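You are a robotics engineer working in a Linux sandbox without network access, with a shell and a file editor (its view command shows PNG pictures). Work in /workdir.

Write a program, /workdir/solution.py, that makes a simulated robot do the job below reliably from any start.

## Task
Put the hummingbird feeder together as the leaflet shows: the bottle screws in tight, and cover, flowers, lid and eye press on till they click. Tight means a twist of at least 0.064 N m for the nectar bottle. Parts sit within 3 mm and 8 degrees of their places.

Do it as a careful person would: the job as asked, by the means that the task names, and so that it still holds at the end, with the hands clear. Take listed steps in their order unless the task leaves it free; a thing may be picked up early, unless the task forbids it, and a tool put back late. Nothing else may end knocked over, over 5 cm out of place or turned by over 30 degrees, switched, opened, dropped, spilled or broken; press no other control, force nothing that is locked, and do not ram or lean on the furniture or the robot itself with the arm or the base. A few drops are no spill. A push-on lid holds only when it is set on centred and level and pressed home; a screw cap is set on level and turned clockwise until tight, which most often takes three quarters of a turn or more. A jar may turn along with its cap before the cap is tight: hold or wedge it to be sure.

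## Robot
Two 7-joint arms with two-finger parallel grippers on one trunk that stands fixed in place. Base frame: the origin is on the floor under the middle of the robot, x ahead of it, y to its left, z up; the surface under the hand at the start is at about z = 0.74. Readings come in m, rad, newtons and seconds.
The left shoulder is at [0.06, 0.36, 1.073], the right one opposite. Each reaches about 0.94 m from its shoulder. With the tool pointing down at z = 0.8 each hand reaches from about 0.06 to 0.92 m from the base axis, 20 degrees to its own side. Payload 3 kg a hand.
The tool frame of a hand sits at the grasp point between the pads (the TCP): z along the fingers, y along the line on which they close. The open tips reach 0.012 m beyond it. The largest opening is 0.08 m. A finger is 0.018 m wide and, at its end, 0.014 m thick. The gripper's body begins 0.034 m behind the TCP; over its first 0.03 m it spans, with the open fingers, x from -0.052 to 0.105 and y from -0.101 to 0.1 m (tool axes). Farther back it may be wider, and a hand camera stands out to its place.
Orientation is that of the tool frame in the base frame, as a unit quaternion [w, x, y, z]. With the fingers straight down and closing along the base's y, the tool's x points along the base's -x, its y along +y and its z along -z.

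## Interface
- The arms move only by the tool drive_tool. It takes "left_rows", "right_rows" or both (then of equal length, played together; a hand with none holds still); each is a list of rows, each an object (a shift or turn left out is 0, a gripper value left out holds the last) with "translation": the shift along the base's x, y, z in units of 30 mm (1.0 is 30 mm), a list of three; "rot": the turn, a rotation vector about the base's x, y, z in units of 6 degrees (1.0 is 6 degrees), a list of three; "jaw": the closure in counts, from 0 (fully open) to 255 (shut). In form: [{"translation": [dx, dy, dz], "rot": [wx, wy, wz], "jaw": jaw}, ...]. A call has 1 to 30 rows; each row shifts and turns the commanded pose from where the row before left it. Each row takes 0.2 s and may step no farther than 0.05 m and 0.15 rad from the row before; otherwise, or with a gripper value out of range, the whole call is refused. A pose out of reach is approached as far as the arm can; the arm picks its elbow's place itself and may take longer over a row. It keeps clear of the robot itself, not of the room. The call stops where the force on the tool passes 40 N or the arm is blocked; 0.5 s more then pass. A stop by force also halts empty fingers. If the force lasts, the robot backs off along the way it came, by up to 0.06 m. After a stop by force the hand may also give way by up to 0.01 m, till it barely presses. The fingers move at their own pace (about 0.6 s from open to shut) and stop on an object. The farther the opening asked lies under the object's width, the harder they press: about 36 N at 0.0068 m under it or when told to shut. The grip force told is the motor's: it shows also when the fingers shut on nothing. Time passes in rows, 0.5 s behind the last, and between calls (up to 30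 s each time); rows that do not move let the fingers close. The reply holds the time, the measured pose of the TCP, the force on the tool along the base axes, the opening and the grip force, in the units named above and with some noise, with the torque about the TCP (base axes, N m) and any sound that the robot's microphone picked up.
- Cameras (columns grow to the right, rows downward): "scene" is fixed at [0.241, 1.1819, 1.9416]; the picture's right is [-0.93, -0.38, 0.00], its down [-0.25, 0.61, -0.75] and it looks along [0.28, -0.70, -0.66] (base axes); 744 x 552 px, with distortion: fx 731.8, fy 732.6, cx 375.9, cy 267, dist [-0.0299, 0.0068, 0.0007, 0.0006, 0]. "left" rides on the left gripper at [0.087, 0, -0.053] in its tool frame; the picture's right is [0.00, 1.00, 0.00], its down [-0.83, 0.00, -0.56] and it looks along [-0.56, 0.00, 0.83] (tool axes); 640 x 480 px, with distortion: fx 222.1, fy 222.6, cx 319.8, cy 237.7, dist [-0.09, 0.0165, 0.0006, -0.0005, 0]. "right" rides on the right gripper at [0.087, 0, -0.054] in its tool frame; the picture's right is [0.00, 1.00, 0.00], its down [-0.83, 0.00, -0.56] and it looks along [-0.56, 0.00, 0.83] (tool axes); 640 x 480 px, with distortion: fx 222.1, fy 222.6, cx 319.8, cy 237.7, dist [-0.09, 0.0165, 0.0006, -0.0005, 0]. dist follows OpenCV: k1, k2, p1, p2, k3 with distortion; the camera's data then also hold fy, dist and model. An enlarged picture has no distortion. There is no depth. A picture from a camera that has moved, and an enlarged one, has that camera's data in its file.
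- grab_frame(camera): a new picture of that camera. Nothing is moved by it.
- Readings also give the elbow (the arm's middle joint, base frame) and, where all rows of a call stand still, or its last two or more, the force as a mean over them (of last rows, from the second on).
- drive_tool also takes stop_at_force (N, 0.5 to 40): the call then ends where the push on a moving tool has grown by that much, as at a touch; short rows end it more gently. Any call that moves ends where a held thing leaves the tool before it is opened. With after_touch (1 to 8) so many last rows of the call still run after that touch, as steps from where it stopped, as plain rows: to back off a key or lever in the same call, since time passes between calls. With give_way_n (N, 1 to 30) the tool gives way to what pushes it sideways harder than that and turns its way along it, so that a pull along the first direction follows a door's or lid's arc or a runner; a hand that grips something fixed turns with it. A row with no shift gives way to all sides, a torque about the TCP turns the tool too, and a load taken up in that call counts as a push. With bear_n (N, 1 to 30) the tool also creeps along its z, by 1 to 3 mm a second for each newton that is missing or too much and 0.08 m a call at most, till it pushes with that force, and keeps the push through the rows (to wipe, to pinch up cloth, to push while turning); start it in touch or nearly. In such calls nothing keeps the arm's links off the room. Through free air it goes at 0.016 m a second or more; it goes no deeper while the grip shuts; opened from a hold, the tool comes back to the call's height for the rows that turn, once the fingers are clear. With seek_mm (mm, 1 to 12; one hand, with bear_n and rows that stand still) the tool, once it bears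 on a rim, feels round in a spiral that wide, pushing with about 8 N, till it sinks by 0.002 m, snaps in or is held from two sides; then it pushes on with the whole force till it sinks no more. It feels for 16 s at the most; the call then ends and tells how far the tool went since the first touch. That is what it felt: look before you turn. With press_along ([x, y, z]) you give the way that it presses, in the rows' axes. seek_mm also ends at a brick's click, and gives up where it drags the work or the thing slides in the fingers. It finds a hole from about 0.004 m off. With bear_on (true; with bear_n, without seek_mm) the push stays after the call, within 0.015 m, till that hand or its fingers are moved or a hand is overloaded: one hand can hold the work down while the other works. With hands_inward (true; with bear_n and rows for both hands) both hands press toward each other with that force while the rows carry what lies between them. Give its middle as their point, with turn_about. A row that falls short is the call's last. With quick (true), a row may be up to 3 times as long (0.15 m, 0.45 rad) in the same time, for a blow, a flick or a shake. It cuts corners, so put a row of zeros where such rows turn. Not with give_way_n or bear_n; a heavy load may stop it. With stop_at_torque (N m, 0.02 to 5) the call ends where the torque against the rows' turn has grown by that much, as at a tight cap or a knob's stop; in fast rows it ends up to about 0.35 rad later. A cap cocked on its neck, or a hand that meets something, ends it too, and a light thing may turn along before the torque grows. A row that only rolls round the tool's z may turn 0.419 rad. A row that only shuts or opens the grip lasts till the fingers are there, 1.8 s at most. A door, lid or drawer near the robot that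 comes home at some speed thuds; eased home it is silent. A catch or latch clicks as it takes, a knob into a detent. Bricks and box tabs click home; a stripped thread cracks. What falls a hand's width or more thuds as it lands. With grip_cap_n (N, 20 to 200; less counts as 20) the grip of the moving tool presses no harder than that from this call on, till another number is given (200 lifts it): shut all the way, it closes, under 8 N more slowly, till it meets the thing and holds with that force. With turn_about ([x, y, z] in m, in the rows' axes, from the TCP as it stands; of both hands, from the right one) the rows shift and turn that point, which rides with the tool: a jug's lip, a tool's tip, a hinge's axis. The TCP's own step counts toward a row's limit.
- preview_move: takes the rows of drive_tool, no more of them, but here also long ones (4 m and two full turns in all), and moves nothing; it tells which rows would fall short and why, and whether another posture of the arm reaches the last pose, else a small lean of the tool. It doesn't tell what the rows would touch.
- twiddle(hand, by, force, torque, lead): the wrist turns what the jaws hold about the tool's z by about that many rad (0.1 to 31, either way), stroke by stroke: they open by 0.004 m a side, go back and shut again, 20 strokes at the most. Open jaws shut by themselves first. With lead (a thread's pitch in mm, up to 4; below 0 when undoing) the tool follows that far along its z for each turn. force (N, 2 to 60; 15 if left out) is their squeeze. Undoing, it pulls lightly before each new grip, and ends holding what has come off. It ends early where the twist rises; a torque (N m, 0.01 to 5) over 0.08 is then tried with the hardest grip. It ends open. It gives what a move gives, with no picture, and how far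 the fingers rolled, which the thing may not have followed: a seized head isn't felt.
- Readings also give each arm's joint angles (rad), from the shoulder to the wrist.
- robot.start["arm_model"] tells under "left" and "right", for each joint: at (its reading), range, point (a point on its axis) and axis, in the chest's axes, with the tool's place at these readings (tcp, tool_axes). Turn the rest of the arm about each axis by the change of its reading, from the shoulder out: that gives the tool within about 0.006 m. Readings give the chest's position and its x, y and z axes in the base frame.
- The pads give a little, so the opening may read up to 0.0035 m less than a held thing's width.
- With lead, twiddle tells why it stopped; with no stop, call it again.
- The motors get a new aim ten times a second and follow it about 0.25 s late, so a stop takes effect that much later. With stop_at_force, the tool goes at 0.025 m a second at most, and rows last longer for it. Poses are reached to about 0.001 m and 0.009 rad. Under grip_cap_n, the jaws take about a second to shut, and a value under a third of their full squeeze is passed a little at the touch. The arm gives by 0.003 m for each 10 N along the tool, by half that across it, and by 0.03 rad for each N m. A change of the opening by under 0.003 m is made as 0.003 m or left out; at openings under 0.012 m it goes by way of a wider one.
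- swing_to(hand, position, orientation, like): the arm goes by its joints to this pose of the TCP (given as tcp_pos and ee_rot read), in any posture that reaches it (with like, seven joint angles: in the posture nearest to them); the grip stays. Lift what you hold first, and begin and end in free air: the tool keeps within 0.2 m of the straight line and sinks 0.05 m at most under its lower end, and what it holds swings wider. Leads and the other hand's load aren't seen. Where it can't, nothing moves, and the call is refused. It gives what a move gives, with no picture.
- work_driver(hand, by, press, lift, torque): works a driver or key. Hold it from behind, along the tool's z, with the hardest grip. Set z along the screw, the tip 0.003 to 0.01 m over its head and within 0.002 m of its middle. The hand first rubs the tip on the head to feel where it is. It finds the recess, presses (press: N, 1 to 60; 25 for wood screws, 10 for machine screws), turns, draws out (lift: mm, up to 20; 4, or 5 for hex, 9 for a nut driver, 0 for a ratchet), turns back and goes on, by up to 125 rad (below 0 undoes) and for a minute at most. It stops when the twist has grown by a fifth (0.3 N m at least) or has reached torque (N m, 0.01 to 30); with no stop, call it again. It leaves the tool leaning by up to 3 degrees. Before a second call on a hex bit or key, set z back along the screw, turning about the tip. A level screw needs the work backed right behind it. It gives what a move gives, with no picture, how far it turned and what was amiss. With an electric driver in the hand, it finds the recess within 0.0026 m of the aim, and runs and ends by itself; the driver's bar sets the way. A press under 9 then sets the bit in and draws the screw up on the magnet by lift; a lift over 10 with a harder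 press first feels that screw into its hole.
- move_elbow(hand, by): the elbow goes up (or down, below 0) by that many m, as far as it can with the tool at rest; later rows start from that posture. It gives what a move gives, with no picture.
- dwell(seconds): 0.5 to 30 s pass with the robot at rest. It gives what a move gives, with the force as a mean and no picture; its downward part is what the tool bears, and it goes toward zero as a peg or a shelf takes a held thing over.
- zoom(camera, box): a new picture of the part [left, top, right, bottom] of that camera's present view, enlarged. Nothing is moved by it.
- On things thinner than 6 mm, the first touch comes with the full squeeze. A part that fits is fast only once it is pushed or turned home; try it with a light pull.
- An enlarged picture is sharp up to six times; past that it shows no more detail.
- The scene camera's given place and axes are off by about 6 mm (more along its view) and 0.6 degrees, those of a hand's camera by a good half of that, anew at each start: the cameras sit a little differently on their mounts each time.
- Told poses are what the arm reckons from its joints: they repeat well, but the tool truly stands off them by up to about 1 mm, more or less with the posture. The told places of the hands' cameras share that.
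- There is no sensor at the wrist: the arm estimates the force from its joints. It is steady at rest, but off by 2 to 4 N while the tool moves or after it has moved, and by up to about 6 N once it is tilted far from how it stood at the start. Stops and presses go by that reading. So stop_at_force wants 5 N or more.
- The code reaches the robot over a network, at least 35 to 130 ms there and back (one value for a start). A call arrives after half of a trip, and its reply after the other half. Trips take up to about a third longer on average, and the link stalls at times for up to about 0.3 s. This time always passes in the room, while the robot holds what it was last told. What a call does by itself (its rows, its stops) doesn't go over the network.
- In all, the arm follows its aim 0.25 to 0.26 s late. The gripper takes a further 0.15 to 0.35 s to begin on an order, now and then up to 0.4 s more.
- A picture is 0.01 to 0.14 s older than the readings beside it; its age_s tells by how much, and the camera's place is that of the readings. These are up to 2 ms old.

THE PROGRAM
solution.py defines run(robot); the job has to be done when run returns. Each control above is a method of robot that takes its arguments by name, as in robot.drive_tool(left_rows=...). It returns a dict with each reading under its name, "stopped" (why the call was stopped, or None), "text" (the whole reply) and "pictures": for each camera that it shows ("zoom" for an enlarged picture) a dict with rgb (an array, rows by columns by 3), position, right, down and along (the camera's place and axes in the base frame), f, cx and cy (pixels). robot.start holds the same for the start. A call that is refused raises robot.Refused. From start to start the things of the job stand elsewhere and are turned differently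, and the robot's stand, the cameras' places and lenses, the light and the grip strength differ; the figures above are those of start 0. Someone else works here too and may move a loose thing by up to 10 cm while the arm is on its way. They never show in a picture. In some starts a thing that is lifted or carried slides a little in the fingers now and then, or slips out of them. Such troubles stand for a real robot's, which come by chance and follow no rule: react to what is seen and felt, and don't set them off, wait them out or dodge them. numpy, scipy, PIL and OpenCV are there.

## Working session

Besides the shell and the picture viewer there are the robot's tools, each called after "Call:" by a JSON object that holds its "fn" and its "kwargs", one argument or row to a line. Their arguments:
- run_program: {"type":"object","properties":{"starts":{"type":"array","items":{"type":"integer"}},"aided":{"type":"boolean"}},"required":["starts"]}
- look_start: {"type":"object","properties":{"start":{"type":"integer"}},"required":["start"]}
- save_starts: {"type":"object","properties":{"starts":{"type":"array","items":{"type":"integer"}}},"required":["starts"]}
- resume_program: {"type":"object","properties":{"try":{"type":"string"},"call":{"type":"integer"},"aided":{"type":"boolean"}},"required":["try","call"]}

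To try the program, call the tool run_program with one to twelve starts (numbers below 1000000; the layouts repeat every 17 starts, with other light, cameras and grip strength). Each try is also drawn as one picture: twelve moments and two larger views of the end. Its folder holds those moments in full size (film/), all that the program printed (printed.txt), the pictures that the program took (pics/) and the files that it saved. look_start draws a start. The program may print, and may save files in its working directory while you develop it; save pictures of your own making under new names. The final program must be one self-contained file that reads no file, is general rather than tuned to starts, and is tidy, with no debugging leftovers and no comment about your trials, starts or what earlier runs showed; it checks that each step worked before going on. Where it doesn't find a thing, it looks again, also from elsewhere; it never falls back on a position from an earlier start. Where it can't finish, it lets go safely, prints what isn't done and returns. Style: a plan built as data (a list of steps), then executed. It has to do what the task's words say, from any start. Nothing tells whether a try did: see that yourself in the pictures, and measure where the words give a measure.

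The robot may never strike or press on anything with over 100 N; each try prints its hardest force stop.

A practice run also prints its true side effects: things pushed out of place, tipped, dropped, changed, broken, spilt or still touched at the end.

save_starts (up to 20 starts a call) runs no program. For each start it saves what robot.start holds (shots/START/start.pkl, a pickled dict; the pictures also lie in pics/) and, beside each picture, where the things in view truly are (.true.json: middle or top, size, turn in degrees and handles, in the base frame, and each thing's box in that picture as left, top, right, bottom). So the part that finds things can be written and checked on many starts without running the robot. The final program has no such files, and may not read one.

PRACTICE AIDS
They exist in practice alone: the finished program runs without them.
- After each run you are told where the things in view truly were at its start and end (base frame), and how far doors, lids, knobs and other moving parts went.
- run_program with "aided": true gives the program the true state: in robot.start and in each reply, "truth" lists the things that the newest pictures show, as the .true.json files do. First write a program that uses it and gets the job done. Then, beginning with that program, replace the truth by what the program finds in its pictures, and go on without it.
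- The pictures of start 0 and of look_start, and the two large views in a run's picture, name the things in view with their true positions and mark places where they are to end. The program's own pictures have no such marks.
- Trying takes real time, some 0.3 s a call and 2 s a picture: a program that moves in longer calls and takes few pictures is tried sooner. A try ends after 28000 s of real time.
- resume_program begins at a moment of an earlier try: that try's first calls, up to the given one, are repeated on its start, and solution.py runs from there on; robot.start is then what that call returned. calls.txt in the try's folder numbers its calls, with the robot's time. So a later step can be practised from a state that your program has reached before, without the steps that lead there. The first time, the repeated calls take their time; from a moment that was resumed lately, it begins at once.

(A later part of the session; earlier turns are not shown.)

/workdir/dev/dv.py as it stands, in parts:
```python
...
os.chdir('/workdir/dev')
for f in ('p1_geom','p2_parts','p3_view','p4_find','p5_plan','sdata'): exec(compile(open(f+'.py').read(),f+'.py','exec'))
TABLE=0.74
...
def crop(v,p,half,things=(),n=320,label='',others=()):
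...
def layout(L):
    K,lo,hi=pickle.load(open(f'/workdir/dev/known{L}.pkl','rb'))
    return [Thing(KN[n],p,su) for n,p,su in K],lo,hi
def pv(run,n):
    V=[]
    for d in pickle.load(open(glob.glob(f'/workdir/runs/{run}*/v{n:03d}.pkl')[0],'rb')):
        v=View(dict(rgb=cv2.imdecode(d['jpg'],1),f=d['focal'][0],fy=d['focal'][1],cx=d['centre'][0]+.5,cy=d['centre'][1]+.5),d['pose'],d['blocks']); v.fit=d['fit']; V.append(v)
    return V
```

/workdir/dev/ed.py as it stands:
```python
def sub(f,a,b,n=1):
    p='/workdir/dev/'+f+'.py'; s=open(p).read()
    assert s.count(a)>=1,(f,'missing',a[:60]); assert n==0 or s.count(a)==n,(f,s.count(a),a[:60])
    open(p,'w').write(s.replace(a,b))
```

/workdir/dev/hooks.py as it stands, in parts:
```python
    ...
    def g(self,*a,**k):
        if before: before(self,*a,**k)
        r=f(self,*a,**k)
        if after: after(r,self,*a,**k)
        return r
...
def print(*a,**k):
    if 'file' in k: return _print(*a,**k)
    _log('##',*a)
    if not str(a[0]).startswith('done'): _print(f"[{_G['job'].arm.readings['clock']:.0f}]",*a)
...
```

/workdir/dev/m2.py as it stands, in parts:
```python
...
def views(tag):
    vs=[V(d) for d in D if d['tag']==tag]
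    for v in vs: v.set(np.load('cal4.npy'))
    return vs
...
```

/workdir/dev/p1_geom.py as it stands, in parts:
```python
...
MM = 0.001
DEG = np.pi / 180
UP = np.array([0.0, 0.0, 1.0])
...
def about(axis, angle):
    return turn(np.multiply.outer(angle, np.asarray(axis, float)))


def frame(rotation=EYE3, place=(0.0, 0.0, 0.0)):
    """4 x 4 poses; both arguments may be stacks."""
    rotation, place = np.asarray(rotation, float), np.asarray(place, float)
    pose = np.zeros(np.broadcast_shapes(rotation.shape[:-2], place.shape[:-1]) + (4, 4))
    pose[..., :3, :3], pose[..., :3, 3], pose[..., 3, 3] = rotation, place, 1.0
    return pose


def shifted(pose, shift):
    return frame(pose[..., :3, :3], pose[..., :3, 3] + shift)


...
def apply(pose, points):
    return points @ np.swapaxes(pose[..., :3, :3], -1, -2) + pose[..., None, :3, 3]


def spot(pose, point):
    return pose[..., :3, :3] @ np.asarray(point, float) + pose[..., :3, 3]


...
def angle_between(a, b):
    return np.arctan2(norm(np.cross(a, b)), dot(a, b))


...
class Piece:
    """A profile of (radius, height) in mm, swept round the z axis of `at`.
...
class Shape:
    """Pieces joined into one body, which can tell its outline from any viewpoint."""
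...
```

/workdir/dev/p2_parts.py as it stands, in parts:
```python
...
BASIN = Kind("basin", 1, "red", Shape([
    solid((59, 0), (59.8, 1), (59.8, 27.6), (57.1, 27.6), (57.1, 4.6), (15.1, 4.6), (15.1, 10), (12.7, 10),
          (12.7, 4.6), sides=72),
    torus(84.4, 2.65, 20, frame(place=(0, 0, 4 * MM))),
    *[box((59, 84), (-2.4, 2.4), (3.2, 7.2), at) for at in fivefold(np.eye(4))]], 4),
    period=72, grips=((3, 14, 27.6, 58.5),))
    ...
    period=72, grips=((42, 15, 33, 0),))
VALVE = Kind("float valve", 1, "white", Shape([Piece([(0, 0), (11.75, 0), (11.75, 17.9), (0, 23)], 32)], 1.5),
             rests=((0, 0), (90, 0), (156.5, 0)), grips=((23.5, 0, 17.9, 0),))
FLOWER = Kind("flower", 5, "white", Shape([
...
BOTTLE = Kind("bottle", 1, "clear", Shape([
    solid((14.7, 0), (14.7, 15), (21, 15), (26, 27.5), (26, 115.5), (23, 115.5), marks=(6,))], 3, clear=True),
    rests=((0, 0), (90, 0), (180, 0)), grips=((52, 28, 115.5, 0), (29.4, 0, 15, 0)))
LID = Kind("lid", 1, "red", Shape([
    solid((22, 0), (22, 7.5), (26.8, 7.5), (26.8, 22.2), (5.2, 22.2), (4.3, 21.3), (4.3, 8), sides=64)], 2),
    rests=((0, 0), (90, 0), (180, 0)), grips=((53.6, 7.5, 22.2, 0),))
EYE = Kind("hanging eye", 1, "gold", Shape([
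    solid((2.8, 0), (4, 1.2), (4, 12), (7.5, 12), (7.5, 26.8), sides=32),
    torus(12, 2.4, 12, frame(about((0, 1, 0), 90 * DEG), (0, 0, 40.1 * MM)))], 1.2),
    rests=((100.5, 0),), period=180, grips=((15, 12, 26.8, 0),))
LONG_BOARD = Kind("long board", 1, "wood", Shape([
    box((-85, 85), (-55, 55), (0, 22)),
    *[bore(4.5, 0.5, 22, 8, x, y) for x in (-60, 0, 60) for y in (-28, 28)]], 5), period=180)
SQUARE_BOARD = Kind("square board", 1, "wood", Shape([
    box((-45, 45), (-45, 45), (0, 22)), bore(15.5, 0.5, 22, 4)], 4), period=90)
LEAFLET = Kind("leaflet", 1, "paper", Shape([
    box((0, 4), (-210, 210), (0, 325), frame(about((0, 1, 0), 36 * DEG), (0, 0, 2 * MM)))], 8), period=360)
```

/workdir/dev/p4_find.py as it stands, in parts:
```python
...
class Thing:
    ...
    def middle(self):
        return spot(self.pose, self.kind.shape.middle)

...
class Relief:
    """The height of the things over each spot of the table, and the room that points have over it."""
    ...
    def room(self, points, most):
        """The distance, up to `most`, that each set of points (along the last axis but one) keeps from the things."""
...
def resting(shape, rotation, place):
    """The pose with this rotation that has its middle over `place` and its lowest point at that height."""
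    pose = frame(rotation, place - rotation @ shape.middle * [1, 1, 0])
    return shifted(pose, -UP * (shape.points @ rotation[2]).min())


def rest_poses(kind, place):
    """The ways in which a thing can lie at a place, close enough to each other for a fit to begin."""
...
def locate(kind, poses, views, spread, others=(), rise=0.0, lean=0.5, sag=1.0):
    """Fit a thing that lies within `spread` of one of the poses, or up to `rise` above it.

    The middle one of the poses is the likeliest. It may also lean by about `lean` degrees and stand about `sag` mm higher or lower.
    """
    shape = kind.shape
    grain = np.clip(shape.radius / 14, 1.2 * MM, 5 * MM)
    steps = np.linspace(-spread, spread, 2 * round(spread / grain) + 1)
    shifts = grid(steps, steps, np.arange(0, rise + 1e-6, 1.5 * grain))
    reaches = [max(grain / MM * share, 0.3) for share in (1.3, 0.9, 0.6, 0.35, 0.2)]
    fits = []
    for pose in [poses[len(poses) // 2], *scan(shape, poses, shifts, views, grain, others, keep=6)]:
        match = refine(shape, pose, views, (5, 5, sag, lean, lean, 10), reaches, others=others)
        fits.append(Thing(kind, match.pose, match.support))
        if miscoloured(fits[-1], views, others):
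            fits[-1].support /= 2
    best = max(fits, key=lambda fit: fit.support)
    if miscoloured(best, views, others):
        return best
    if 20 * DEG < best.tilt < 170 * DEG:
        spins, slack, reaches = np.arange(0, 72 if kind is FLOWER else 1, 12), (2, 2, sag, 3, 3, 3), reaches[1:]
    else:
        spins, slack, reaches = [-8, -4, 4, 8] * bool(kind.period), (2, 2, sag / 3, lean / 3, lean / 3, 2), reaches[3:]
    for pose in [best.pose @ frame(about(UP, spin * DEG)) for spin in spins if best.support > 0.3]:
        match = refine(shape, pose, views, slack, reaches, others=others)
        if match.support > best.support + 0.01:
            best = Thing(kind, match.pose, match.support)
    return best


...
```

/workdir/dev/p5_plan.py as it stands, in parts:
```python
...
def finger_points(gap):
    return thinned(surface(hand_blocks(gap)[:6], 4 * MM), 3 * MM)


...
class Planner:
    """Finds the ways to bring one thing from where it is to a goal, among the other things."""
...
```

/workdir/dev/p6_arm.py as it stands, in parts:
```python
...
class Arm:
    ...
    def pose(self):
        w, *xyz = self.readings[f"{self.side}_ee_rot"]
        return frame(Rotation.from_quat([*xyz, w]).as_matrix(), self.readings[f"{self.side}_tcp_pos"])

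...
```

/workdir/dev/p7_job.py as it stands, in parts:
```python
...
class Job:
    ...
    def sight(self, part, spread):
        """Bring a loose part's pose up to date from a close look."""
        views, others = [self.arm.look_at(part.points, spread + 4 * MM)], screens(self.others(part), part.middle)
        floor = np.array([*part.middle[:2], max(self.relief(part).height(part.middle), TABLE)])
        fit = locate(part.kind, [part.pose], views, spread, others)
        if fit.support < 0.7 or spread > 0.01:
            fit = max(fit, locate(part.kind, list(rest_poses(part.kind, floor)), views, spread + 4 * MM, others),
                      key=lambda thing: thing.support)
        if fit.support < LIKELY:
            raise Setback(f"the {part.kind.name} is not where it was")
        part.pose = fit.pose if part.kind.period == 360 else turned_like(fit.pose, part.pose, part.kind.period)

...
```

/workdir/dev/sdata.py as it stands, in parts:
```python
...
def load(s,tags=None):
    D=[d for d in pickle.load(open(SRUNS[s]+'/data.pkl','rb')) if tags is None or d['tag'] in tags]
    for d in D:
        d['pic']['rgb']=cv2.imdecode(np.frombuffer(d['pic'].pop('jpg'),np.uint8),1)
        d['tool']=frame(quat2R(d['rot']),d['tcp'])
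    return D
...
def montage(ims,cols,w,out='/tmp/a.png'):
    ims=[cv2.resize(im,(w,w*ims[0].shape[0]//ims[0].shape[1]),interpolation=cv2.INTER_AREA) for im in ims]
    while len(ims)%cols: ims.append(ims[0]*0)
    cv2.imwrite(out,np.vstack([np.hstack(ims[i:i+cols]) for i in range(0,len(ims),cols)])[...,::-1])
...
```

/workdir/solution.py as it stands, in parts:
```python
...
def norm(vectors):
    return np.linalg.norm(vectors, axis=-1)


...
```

```bash
cd /workdir/runs; /workdir/lg 024_start48 55 63; /workdir/lg 024_start48 185 262 170; /workdir/lg 024_start42 505 525; /workdir/lg 024_start42 100 110; /workdir/lg 024_start44 440 560 130| grep -v 'bear'
```

```text
[  58.0] take float valve at (0.771 0.190 0.752) tilt 0 left score 9.1 tilts (-0 -0) w=0.0235 goal (0.688 -0.024 0.745) 0
[  62.4]    #1 locate float valve n=1 sup=0.04 d=(-3.2 5.5 0.0) at=(0.7679 0.1951 0.7520) tilt=0.1 yaw=2
[  62.4]    #2 locate float valve n=49 sup=0.04 d=(-9.0 11.6 -0.0) at=(0.7610 0.1984 0.7517) tilt=90.0 yaw=-34
[  62.4] ## setback: the float valve is not where it was
[ 198.7] take float valve at (0.639 0.163 0.752) tilt 0 left score 9.0 tilts (-0 -0) w=0.0235 goal (0.688 -0.024 0.745) 0
[ 202.7]    #4 locate float valve n=1 sup=0.97 d=(0.3 0.2 3.2) at=(0.6390 0.1629 0.7551) tilt=0.1 yaw=-6
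[ 209.9]    feel short=0.6 (-0.4 0.3 -0.3) F (0.1 0.8 1.4)
[ 211.3]    hold (-0.5 0.0 23.7) gap 0.022
[ 214.0]    #5 held sup=0.93 d=(0.8 -0.2 -0.6) rot=(-0.0 -0.7 -0.1)
[ 214.0]    #6 locate basin n=13 sup=0.72 d=(-0.9 -0.3 1.1) at=(0.6871 -0.0244 0.7549) tilt=0.2 yaw=35
[ 218.7]    feel short=2.7 (0.8 0.0 2.6) F (-1.4 0.6 5.2)
[ 220.4]    #7 held sup=0.90 d=(0.1 -0.0 -0.1) rot=(-0.1 -0.1 -0.1)
[ 220.4]    #8 locate basin n=13 sup=0.72 d=(-0.7 0.3 -0.6) at=(0.6863 -0.0240 0.7532) tilt=0.2 yaw=44
[ 224.1]    settle left (0.2 -0.5 0.9) 0.29
[ 225.7]    ! drive_tool left the force on the tool changed by as much as w heard None p (0.6868 -0.0255 0.7713) F (0.9 -0.7 0.9) gap 0.022
[ 227.5]    ! drive_tool left the force on the tool changed by as much as w heard None p (0.6866 -0.0247 0.7712) F (0.3 1.3 -0.2) gap 0.022
[ 227.5]    feel short=4.3 (0.0 -0.2 4.3) F (0.3 1.3 -0.2)
[ 228.4]    #9 held sup=0.93 d=(0.0 0.0 -0.1) rot=(-0.0 -0.0 -0.1)
[ 228.4]    #10 locate basin n=13 sup=0.72 d=(0.4 -0.5 -0.7) at=(0.6867 -0.0245 0.7531) tilt=0.1 yaw=44
[ 231.9]    settle left (0.4 -0.9 1.0) 0.28
[ 233.6]    ! drive_tool left the force on the tool changed by as much as w heard None p (0.6870 -0.0250 0.7710) F (0.0 0.3 1.6) gap 0.022
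[ 235.3]    ! drive_tool left the force on the tool changed by as much as w heard None p (0.6871 -0.0252 0.7710) F (0.0 0.3 1.6) gap 0.022
[ 235.3]    feel short=4.2 (0.1 -0.2 4.2) F (0.0 0.3 1.6)
[ 236.2]    #11 held sup=0.94 d=(0.0 -0.0 -0.1) rot=(-0.0 -0.0 -0.1)
[ 236.2]    #12 locate basin n=13 sup=0.72 d=(0.4 -0.2 -0.9) at=(0.6871 -0.0247 0.7529) tilt=0.2 yaw=44
[ 241.3]    ! drive_tool left the force on the tool changed by as much as w heard None p (0.6884 -0.0259 0.7711) F (-0.1 0.5 1.0) gap 0.022
[ 242.9]    ! drive_tool left the force on the tool changed by as much as w heard None p (0.6872 -0.0253 0.7709) F (-0.4 1.5 1.6) gap 0.022
[ 242.9]    feel short=4.4 (-0.1 -0.2 4.4) F (-0.4 1.5 1.6)
[ 243.8]    #13 held sup=0.93 d=(0.0 -0.0 -0.0) rot=(-0.1 -0.0 -0.1)
[ 243.8]    #14 locate basin n=13 sup=0.72 d=(-0.3 0.3 -0.8) at=(0.6867 -0.0243 0.7530) tilt=0.2 yaw=44
[ 247.2]    settle left (-0.0 1.0 -0.8) 0.29
[ 248.8]    ! drive_tool left the force on the tool changed by as much as w heard None p (0.6878 -0.0251 0.7711) F (0.1 1.1 1.1) gap 0.022
[ 250.3]    feel short=4.6 (-0.2 0.0 4.6) F (1.3 1.5 7.6)
[ 256.7]    feel short=0.2 (-0.1 0.1 0.2) F (-0.1 0.5 1.6)
[ 510.8] take bottle at (0.533 -0.116 0.766) tilt 90 right score 8.5 tilts (45 -45) w=0.052000000000000005 goal (0.704 0.059 0.784) 0
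[ 515.3]    #56 locate bottle n=1 sup=0.67 d=(-0.4 -0.0 -0.1) at=(0.5329 -0.1161 0.7655) tilt=90.0 yaw=-35
[ 515.3]    #57 locate bottle n=68 sup=0.67 d=(-71.3 -56.3 -0.4) at=(0.5329 -0.1161 0.7656) tilt=90.0 yaw=25
[ 521.0]    feel short=0.4 (-0.3 0.3 -0.0) F (-1.3 2.0 -1.1)
[ 522.5]    hold (79.4 0.0 80.8) gap 0.0512
[ 523.9]    ! drive_tool right the held thing left the tool; the commanded p heard None p (0.5679 -0.0454 0.8642) F (-0.4 0.7 -1.7) gap 0.027
[ 523.9] ## setback: the right arm was stopped on its way
[ 103.5] take cover at (0.827 0.220 0.757) tilt 0 left score 9.6 tilts (-9 -9) w=0.042 goal (0.703 0.058 0.760) 0
[ 108.6]    #9 locate cover n=1 sup=0.05 d=(2.0 -1.3 0.3) at=(0.8294 0.2185 0.7569) tilt=0.3 yaw=44
[ 108.6]    #10 locate cover n=13 sup=0.06 d=(-9.8 -13.4 -0.1) at=(0.8177 0.2064 0.7565) tilt=0.0 yaw=24
[ 108.6] ## setback: the cover is not where it was
[ 440.7]    #55 locate cover n=13 sup=0.73 d=(0.6 -0.3 0.9) at=(0.6947 0.0410 0.7774) tilt=0.1 yaw=91
[ 443.9]    #56 locate cover n=13 sup=0.72 d=(0.6 -0.1 0.7) at=(0.6952 0.0409 0.7773) tilt=0.1 yaw=91
[ 447.0]    #57 locate cover n=13 sup=0.70 d=(0.1 0.0 0.9) at=(0.6954 0.0410 0.7774) tilt=0.2 yaw=91
[ 450.2]    #58 locate cover n=13 sup=0.70 d=(0.1 -0.2 1.0) at=(0.6955 0.0409 0.7775) tilt=0.2 yaw=91
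[ 453.4]    #59 locate cover n=13 sup=0.71 d=(0.1 -0.1 1.2) at=(0.6957 0.0408 0.7777) tilt=0.3 yaw=91
[ 467.1]    #60 locate cover n=13 sup=0.71 d=(-1.9 -0.6 0.7) at=(0.6939 0.0402 0.7773) tilt=0.1 yaw=91
[ 470.3]    #61 locate cover n=13 sup=0.71 d=(0.3 -0.2 1.0) at=(0.6941 0.0401 0.7775) tilt=0.1 yaw=91
[ 473.5]    #62 locate cover n=13 sup=0.70 d=(0.3 0.3 1.0) at=(0.6944 0.0405 0.7775) tilt=0.2 yaw=91
[ 476.7]    #63 locate cover n=13 sup=0.69 d=(0.3 -0.3 1.1) at=(0.6948 0.0403 0.7776) tilt=0.2 yaw=91
[ 479.9]    #64 locate cover n=13 sup=0.71 d=(0.3 -0.2 1.2) at=(0.6952 0.0401 0.7778) tilt=0.2 yaw=91
[ 490.8]    #65 locate cover n=13 sup=0.71 d=(-0.4 -0.0 0.7) at=(0.6948 0.0401 0.7773) tilt=0.1 yaw=90
[ 494.0]    #66 locate cover n=13 sup=0.71 d=(0.4 0.1 0.9) at=(0.6953 0.0403 0.7774) tilt=0.1 yaw=90
[ 497.3]    #67 locate cover n=13 sup=0.70 d=(0.4 -0.0 1.0) at=(0.6957 0.0403 0.7776) tilt=0.2 yaw=90
[ 500.6]    #68 locate cover n=13 sup=0.70 d=(0.2 -0.1 1.1) at=(0.6959 0.0403 0.7776) tilt=0.2 yaw=90
[ 503.8]    #69 locate cover n=13 sup=0.71 d=(0.3 0.1 1.1) at=(0.6963 0.0405 0.7776) tilt=0.3 yaw=90
[ 514.8]    #70 locate cover n=13 sup=0.70 d=(-1.2 -0.9 0.9) at=(0.6951 0.0395 0.7775) tilt=0.2 yaw=117
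[ 518.9]    #71 locate cover n=13 sup=0.71 d=(-2.0 1.4 0.7) at=(0.6930 0.0409 0.7773) tilt=0.2 yaw=116
[ 518.9]    #72 locate bottle n=1 sup=0.74 d=(-0.1 -0.0 0.4) at=(0.6929 0.0408 0.8371) tilt=0.1 yaw=119
[ 518.9] ## done: screw the bottle in tight
[ 518.9] take lid at (0.561 -0.044 0.752) tilt 0 left score 9.2 tilts (0 -0) w=0.0536 goal (0.693 0.041 0.887) 0
[ 527.2]    #73 locate lid n=1 sup=0.90 d=(0.3 0.7 0.7) at=(0.5612 -0.0434 0.7522) tilt=0.2 yaw=-0
[ 533.0]    feel short=0.4 (0.1 0.2 -0.2) F (-1.6 1.7 0.0)
[ 534.7]    hold (-0.4 -0.0 26.7) gap 0.0523
[ 537.9]    #74 held sup=0.91 d=(0.6 -0.1 0.1) rot=(-0.0 0.2 0.1)
[ 537.9]    #75 locate bottle n=1 sup=0.74 d=(0.6 0.4 0.9) at=(0.6935 0.0414 0.8368) tilt=0.1 yaw=116
[ 541.5]    settle left (0.3 -0.9 0.2) 0.38
[ 543.1]    feel short=1.6 (-0.8 0.4 1.4) F (-0.4 0.9 1.7)
[ 549.0]    #76 locate bottle n=1 sup=0.72 d=(-0.7 -0.1 0.8) at=(0.6928 0.0414 0.8367) tilt=0.2 yaw=116
[ 555.2]    feel short=2.0 (0.0 -0.1 2.0) F (-1.0 0.0 4.3)
[ 557.5]    ! drive_tool left  heard snap p (0.6928 0.0414 0.9219) F (-3.1 0.9 15.1) gap 0.0198
[ 558.2]    push 9N/2@23.0 12N/3@23.0 15N/3@21.9 3N/1@22.0 clicked True
[ 558.9]    #77 locate bottle n=1 sup=0.71 d=(-0.0 -0.2 0.9) at=(0.6927 0.0415 0.8369) tilt=0.1 yaw=116
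[ 558.9]    #78 locate lid n=1 sup=0.91 d=(-0.1 -0.1 -0.2) at=(0.6927 0.0416 0.8980) tilt=0.2 yaw=115
[ 558.9] ## done: press the lid onto the bottle
[ 558.9] ## setback: the hanging eye cannot be taken where it lies
```

```bash
cd /workdir/runs/024_start48; python - <<'E'
import sys; sys.argv=['']
exec(open('/workdir/dev/dv.py').read())
ims=[]
for run,n in (('024_start48',4),('024_start48',5),('022_start48',1),('022_start48',2)):
    v=pv(run,n)[0]; ims.append(crop(v,spot(v.fit,VALVE.shape.middle),.02,[],n=420))
montage(ims,4,420)
E
/workdir/lg 024_start48 130 150; python - <<'E'
import json,glob
for f in sorted(glob.glob('/workdir/shots/14/pics/*true.json'))[:1]:
    for t in json.load(open(f))['things']:
        if 'valve' in t['name']: print(t)
E
```

```text
[ 132.4] take float valve at (0.689 0.202 0.752) tilt 0 left score 9.1 tilts (-0 0) w=0.0235 goal (0.687 -0.024 0.745) 0
[ 136.4]    #3 locate float valve n=1 sup=0.98 d=(-0.4 -0.2 1.0) at=(0.6889 0.2017 0.7530) tilt=0.2 yaw=3
[ 143.4]    feel short=1.0 (-0.8 0.5 -0.1) F (1.3 0.5 0.9)
[ 145.5]    hold (0.3 -0.0 23.7) gap 0.022
[ 147.5]    ! drive_tool left the held thing left the tool; the commanded p heard None p (0.6878 0.0795 0.8237) F (-0.1 0.7 1.0) gap 0.0
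[ 147.5] ## setback: the left arm was stopped on its way
{'name': 'float valve', 'centre': [0.771, 0.19, 0.751], 'size': [0.023, 0.023, 0.023], 'yaw': 117.0, 'tilt': 0, 'foot_top_z': [0.74, 0.763], 'box': [342, 266, 356, 282]}
```

View /tmp/a.png

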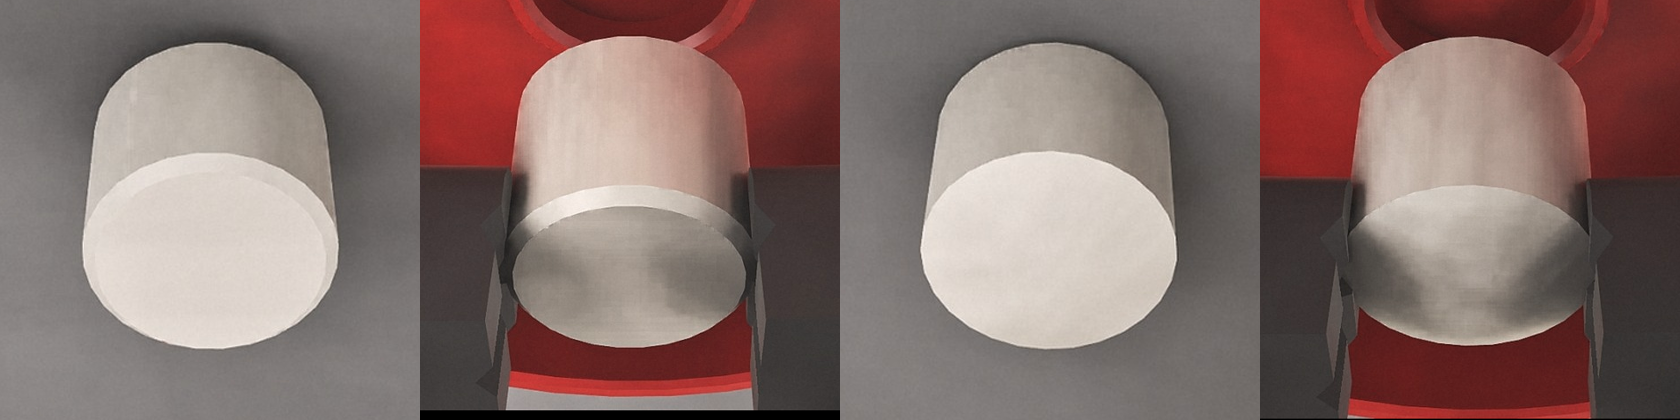

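```bash
cd /workdir/dev; python - <<'E'
from ed import sub
sub('p2_parts',"""Shape([Piece([(0, 0), (11.75, 0), (11.75, 17.9), (0, 23)], 32)], 1.5),
             rests=((0, 0), (90, 0), (156.5, 0)), grips=((23.5, 0, 17.9, 0),))""","""Shape([
    Piece([(0, 0), (10.4, 0), (11.75, 1.3), (11.75, 18.6), (0, 23)], 32)], 1.5),
    rests=((0, 0), (90, 0), (180, 0)), grips=((23.5, 1, 18.6, 0),))""")
sub('p4_find',"""        fits.append(Thing(kind, match.pose, match.support))
""","""        afloat = abs(spot(match.pose, shape.middle)[2] - spot(pose, shape.middle)[2])
        fits.append(Thing(kind, match.pose, match.support - 0.1 * max(afloat / MM - 1.8 - 400 * rise, 0)))
""")
sub('p7_job',"""        fit = locate(part.kind, [part.pose], views, spread, others)
        if fit.support < 0.7 or spread > 0.01:
            fit = max(fit, locate(part.kind, list(rest_poses(part.kind, floor)), views, spread + 4 * MM, others),
                      key=lambda thing: thing.support)
""","""        fit = locate(part.kind, [resting(part.kind.shape, part.pose[:3, :3], floor)], views, spread, others)
        other = locate(part.kind, list(rest_poses(part.kind, floor)), views, spread + 4 * MM, others)
        if other.support > fit.support + 0.02:
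            fit = other
""")
E
cat > h6.py <<'E'
exec(open('/workdir/dev/dv.py').read())
for run,n in (('024_start48',4),('024_start48',3),('022_start48',1),('022_start35',5)):
    V=pv(run,n); p=spot(V[0].fit,VALVE.shape.middle); r=[]
    for t in (0,180):
        f=locate(VALVE,[resting(VALVE.shape,about((0,1,0),t*DEG),np.array([*p[:2],.74]))],V,.006); r.append(f'{f.support:.2f} {f.middle.round(4)}')
    print(r)
K,lo,hi=layout(4); e=[k for k in K if k.kind is EYE][0]; b=[k for k in K if k.kind is BASIN][0]
lid=Thing(LID,shifted(b.pose,UP*.1462)); bot=Thing(BOTTLE,shifted(b.pose,UP*.0382))
oth=[k for k in K if k.kind in(BASIN,LONG_BOARD,SQUARE_BOARD,LEAFLET)]+[lid,bot]; rel=Relief(oth)
P=Planner(e,rel); g,t=P.takes[0]; ok=np.isfinite(np.maximum(*t.values()))
print(len(g.poses),ok.any(1).sum(),np.degrees(e.tilt))
for i in np.flatnonzero(ok.any(1)):
    T=g.poses[i,0]; pitch=np.degrees(angle_between(T[:3,2],-UP))
    if pitch<72:
        out=[]
        for h in (0,2,5,8):
            pts=apply(lid.pose@frame(place=(0,0,(10.7+h)*MM))@T,finger_points(.02)); out.append(round(rel.room(pts,.006)*1000,1))
        print(round(pitch),round(T[0,2],2),(T[:3,3]*1000).round(1),np.flatnonzero(ok[i])*9,out)
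E
python h6.py
```

```text
['0.81 [0.6389 0.1633 0.7548]', '0.85 [0.6388 0.1635 0.7522]']
['0.98 [0.6887 0.2021 0.7527]', '0.81 [0.6885 0.2023 0.7502]']
['0.98 [0.7701 0.1901 0.7531]', '0.81 [0.77   0.1903 0.7505]']
['0.98 [0.6073 0.2426 0.7514]', '0.72 [0.6072 0.2427 0.7487]']
1270 91 100.42627066214578
63 0.89 [-10.5   0.   14.2] [0] [np.float64(-1.0), np.float64(-1.0), np.float64(-1.0), np.float64(-1.0)]
63 0.89 [-9.2  0.  13.5] [0] [np.float64(-1.0), np.float64(-1.0), np.float64(-1.0), np.float64(-1.0)]
63 0.89 [-8.   0.  15.7] [0] [np.float64(-1.0), np.float64(-1.0), np.float64(-1.0), np.float64(-1.0)]
54 0.81 [-10.5   0.   15.8] [0] [np.float64(-1.0), np.float64(-1.0), np.float64(-1.0), np.float64(-1.0)]
54 0.81 [-9.3  0.  15. ] [0] [np.float64(-1.0), np.float64(-1.0), np.float64(-1.0), np.float64(-1.0)]
```

```bash
cd /workdir/dev; grep -l -i eye m*.py; grep -n -i -B1 -A22 "eye" m8.py | sed -n 1,60p | cut -c1-220
```

```text
m11.py
m2.py
m6.py
m7.py
m8.py
7-        self.tangents=unit(edges[:,1]-edges[:,0]).repeat(9,0); self.middle=np.zeros(3)
8:    def outline(self,eye,most): return np.arange(len(self.points)),np.ones(len(self.points),bool)
9-cams=[]
10-MO=[inverse(d['tool'])@campose(d['pic']) for s in SRUNS for d in load(s,['fing'])]
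11-print('mount',np.mean([m[:3,3] for m in MO],0)/MM,np.std([m[:3,3] for m in MO],0)/MM,np.mean([Rotation.from_matrix(m[:3,:3]).as_euler('zyx') for m in MO],0)*1000,np.std([Rotation.from_matrix(m[:3,:3]).as_euler('zyx') 
12-M2=np.array([m[:3,3] for m in MO]).reshape(-1,2,3); print('within',(M2[:,0]-M2[:,1]).std(0)/MM/1.414)
13-MOUNT=frame(Rotation.from_matrix([m[:3,:3] for m in MO]).mean().as_matrix(),np.mean([m[:3,3] for m in MO],0))
14-def local(d): return View(d['pic'],MOUNT)
15-for s in sorted(SRUNS):
16-    D=load(s,['fing'])
17-    for h in SIDES:
18-        cams.append([(local(d),0.08) for d in D if d['hand']==h]); cams[-1][0][0].name=(s,h)
19-for r in ('004_start4','006_start12','006_start15','006_start9','007_start2'):
20-    D=[d for d in pickle.load(open(f'/workdir/runs/{r}/data.pkl','rb')) if d['tag']=='fing']
21-    for d in D: d['tool']=frame(quat2R(d['rot']),d['tcp'])
22-    cams.append([(local(d),0.08 if d['gap']>0.079 else d['gap']) for d in D][::-1]); cams[-1][0][0].name=r
23-v=[c for c in cams if c[0][0].name==(30,'right')][0][0][0]
24-# right finger px, left finger px, assumed x
25-PX=dict(T=((1092,163),(462,158),9),A=((1168,163),(385,157),9),B=((1225,278),(322,268),9.5),F=((1226,281),(321,272),9),E=((1174,358),(372,353),-8.7),D=((1102,357),(445,352),-8.7),
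26- K=((1086,296),(463,290),-8),O=((1214,166),(340,160),9),I=((1272,281),(270,273),10),J=((1492,432),(36,418),10.5),L=((1590,565),(-62,550),10.5),H=((1312,490),(218,490),-10),
27- M=((1355,455),(170,447),10),N=((1272,555),(262,545),-8),G=((1425,463),(118,447),10.5),P=((1068,205),(484,200),3),Q=((1068,240),(484,236),-2))
28-SEG=['TA','AB','FE','ED','DK','OI','IJ','JL','EH','MN','FG']; STEREO=['TA','AB','FE','ED','OI','IJ','EH','FG']
29-V={}
30-for n,(a,b,x) in PX.items():
--
32-    for q in (a,b):
33:        r=v.pose[:3,:3]@np.append((np.array([q[0]/2.5,q[1]/2.5+130])-0.3-v.centre)/v.focal,1); o.append((v.eye+r*(x*MM-v.eye[0])/r[0])/MM)
34-    V[n]=np.array([x,(o[0][1]-o[1][1])/2-40,(o[0][2]+o[1][2])/2])
35-print({k:v.round(1).tolist() for k,v in V.items()})
36-p0=np.concatenate([np.array([[V[a],V[b]] for a,b in SEG]).ravel(),[0,17,-35.2]])
37-def edges(p,gap):
38-    e=p[:-3].reshape(-1,2,3)+[0,gap*500+(p[-3] if gap<0.01 else 0),0]
39-    body=[[[p[-2],a,p[-1]],[p[-2],a+30,p[-1]]] for a in (-45,-15,15)]
40-    return np.concatenate([e,e*[1,-1,1],body])*MM
41-def mask(gap): return np.repeat([gap>0.07 or s in STEREO for s in SEG]*2+[True]*3,9)
42-fix=[]
43-W=Wire(edges(p0,0.08))
44-for c in cams:
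45-    vs=[v for v,g in c if g>0.07]
46:    P=scan(W,[np.eye(4)],grid(*[np.arange(-7,7.1,1)*MM]*3),vs,1*MM,keep=1)[0]
47-    m=refine(W,P,vs,(3,3,3,.3,.3,.3),(1.5,1,0.7,0.5)); fix.append(m.pose)
48-print('mean offset',np.mean([f[:3,3] for f in fix],0)/MM,np.std([f[:3,3] for f in fix],0)/MM)
49-p=p0.copy(); n=len(p); sig=np.full(n,1.5); C=len(cams)
50-for reach in (1.5,1.2,1.2,1.0,0.9,0.9,0.8,0.8,0.7,0.7,0.6,0.6,0.5,0.5,0.5,0.5,0.4,0.4,0.4,0.4):
51-    J=[];r=[];w=[];wd=[];sid=[]
52-    for ci,c in enumerate(cams):
53-        for v,g in c:
54-            W=Wire(edges(p,g)); idx,pts,px,nr,_=trace(W,fix[ci],v,0); k=mask(g)[idx]; idx,pts,px,nr=idx[k],pts[k],px[k],nr[k]
55-            width=max(2,reach*v.focal[0]/100); m,sure=find_edges(v,px,nr,width)
56:            pull=np.stack([dot(v.project(pts+1e-4*a)-px,nr) for a in EYE3],1)/1e-4
57:            dP=np.array([Wire(edges(p+e,g)).points[idx]-W.points[idx] for e in np.eye(n)])
58:            j=np.zeros((len(idx),n+6*C)); j[:,:n]=np.einsum('kni,ni->nk',dP,pull); j[:,n+6*ci:n+6*ci+6]=np.hstack([pull,np.cross(pts-v.eye,pull)])
59-            J.append(j);r.append(m);w.append(sure);wd.append(np.full(len(m),width/3));sid.append(idx//9)
60-    J,r,w,wd,sid=map(np.concatenate,(J,r,w,wd,sid))
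61:    acc=np.concatenate([p-p0]+[np.r_[spot(f,c[0][0].eye)-c[0][0].eye,Rotation.from_matrix(f[:3,:3]).as_rotvec()] for f,c in zip(fix,cams)])
62-    pri=np.concatenate([sig]+[np.repeat([2*MM,3.5e-3],3)]*C); st=np.zeros(len(pri)); Js=J*pri
63-    for nar in (2,1.4,1,1):
64:        t=w/((wd*nar)**2+(r-J@st)**2); st=np.linalg.solve((Js.T*t)@Js+np.eye(len(pri)),(Js.T*t)@r-acc/pri)*pri
65-    p=p+st[:n]
66-    for ci,c in enumerate(cams):
```

```bash
cd /workdir/dev; grep -n -i -A14 "def eye\|# eye\|'hanging eye'" $(grep -l -i 'hanging eye' /workdir/runs/01[0-6]*/solution.py | tail -1) | cut -c1-200 | head -40; python - <<'E'
from ed import sub
sub('p5_plan',"np.linspace(low + 3, high - 3, 2 + int(high - low) // 16)","np.linspace(low + 3, high - 3, int(np.clip((high - low) // 4, 2, 6)))")
sub('p4_find',"""        afloat = abs(spot(match.pose, shape.middle)[2] - spot(pose, shape.middle)[2])
        fits.append(Thing(kind, match.pose, match.support - 0.1 * max(afloat / MM - 1.8 - 400 * rise, 0)))
""","""        here, expected = spot(match.pose, shape.middle), spot(pose, shape.middle)
        afloat = abs(here[2] - expected[2]) - 0.01 * norm(views[0].eye - here) - rise
        fits.append(Thing(kind, match.pose, match.support - 0.1 * max(afloat / MM, 0)))
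""")
E
sed -i 's/if pitch<72:/if pitch<92:/; s/round(rel.room(pts,.006)\*1000,1)/float(round(rel.room(pts,.006)*1000,1))/; s/,np.flatnonzero(ok\[i\])\*9,out)/,round(float(np.maximum(*t.values())[i].max()+g.quality[i]),1),out)/' h6.py; python h6.py
```

```text
['0.77 [0.6389 0.1633 0.7548]', '0.85 [0.6388 0.1635 0.7522]']
['0.98 [0.6887 0.2021 0.7527]', '0.81 [0.6885 0.2023 0.7502]']
['0.96 [0.7701 0.1901 0.753 ]', '0.81 [0.77   0.1903 0.7505]']
['0.98 [0.6073 0.2426 0.7514]', '0.68 [0.6072 0.2427 0.7487]']
1576 112 100.42627066214578
72 -0.95 [ 8.8  0.  12.1] 3.9 [-1.0, -1.0, -1.0, -1.0]
72 -0.95 [10.3  0.  12.6] 3.9 [-1.0, -1.0, -1.0, -1.0]
81 -0.99 [ 7.4  0.  16.2] 4.5 [-1.0, -1.0, -1.0, 1.5]
81 -0.99 [ 8.3  0.  10.7] 4.4 [-1.0, -1.0, -1.0, -1.0]
81 -0.99 [ 7.9  0.  13.2] 4.4 [-1.0, -1.0, -1.0, -1.0]
81 -0.99 [ 8.9  0.  16.4] 4.4 [-1.0, -1.0, -1.0, 1.5]
81 -0.99 [ 7.9  0.  17.6] 4.5 [-1.0, -1.0, 0.0, 3.0]
81 -0.99 [ 8.4  0.  19.4] 4.5 [-1.0, -1.0, 1.5, 4.5]
90 -1.0 [7.5 0.  9.5] 4.7 [-1.0, -1.0, -1.0, -1.0]
90 -1.0 [ 7.5  0.  12. ] 4.8 [-1.0, -1.0, -1.0, -1.0]
90 -1.0 [ 7.5  0.  13.9] 4.9 [-1.0, -1.0, -1.0, 0.0]
90 -1.0 [ 7.5  0.  15. ] 4.9 [-1.0, -1.0, -1.0, 0.0]
90 -1.0 [ 7.5  0.  18. ] 5.0 [-1.0, -1.0, 0.0, 3.0]
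90 -1.0 [9.  0.  9.5] 4.5 [-1.0, -1.0, -1.0, -1.0]
90 -1.0 [ 9.  0. 12.] 4.6 [-1.0, -1.0, -1.0, -1.0]
90 -1.0 [ 9.   0.  13.9] 4.8 [-1.0, -1.0, -1.0, 0.0]
90 -1.0 [ 9.  0. 15.] 4.8 [-1.0, -1.0, -1.0, 0.0]
90 -1.0 [ 9.  0. 18.] 5.0 [-1.0, -1.0, 0.0, 3.0]
90 1.0 [-9.   0.   9.5] 4.7 [-1.0, -1.0, -1.0, -1.0]
90 1.0 [-9.  0. 12.] 4.8 [-1.0, -1.0, -1.0, -1.0]
90 1.0 [-9.   0.  13.9] 4.9 [-1.0, -1.0, -1.0, 0.0]
90 1.0 [-9.  0. 15.] 5.0 [-1.0, -1.0, -1.0, 0.0]
90 1.0 [-9.  0. 18.] 5.1 [-1.0, -1.0, 0.0, 3.0]
90 1.0 [-7.5  0.   9.5] 4.9 [-1.0, -1.0, -1.0, -1.0]
90 1.0 [-7.5  0.  12. ] 5.0 [-1.0, -1.0, -1.0, -1.0]
90 1.0 [-7.5  0.  13.9] 5.1 [-1.0, -1.0, -1.0, 0.0]
90 1.0 [-7.5  0.  15. ] 5.1 [-1.0, -1.0, -1.0, 0.0]
90 1.0 [-7.5  0.  18. ] 5.2 [-1.0, -1.0, 0.0, 3.0]
81 0.99 [-8.3  0.  10.7] 4.8 [-1.0, -1.0, -1.0, -1.0]
81 0.99 [-7.9  0.  13.2] 4.9 [-1.0, -1.0, -1.0, -1.0]
81 0.99 [-8.9  0.  16.4] 4.9 [-1.0, -1.0, -1.0, 1.5]
81 0.99 [-7.9  0.  17.6] 5.0 [-1.0, -1.0, 0.0, 3.0]
81 0.99 [-8.4  0.  19.4] 5.1 [-1.0, -1.0, 1.5, 4.5]
81 0.99 [-7.4  0.  16.2] 5.0 [-1.0, -1.0, -1.0, 1.5]
72 0.95 [-10.3   0.   12.6] 4.3 [-1.0, -1.0, -1.0, -1.0]
72 0.95 [-10.3   0.   17. ] 4.5 [-1.0, -1.0, -1.0, 0.0]
72 0.95 [-8.8  0.  12.1] 4.4 [-1.0, -1.0, -1.0, -1.0]
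72 0.95 [-8.1  0.  14.5] 4.5 [-1.0, -1.0, -1.0, -1.0]
72 0.95 [-8.6  0.  17.8] 4.6 [-1.0, -1.0, -1.0, 1.5]
63 0.89 [-10.5   0.   14.2] 4.2 [-1.0, -1.0, -1.0, -1.0]
63 0.89 [-10.5   0.   18.6] 4.3 [-1.0, -1.0, -1.0, 1.5]
63 0.89 [-9.2  0.  13.5] 4.2 [-1.0, -1.0, -1.0, -1.0]
63 0.89 [-8.   0.  15.7] 4.3 [-1.0, -1.0, -1.0, -1.0]
63 0.89 [-9.2  0.  17.9] 4.3 [-1.0, -1.0, -1.0, 0.0]
54 0.81 [-10.5   0.   15.8] 3.3 [-1.0, -1.0, -1.0, -1.0]
54 0.81 [-10.5   0.   20.2] 3.3 [-1.0, -1.0, -1.0, 1.5]
54 0.81 [-9.3  0.  15. ] 3.4 [-1.0, -1.0, -1.0, -1.0]
```

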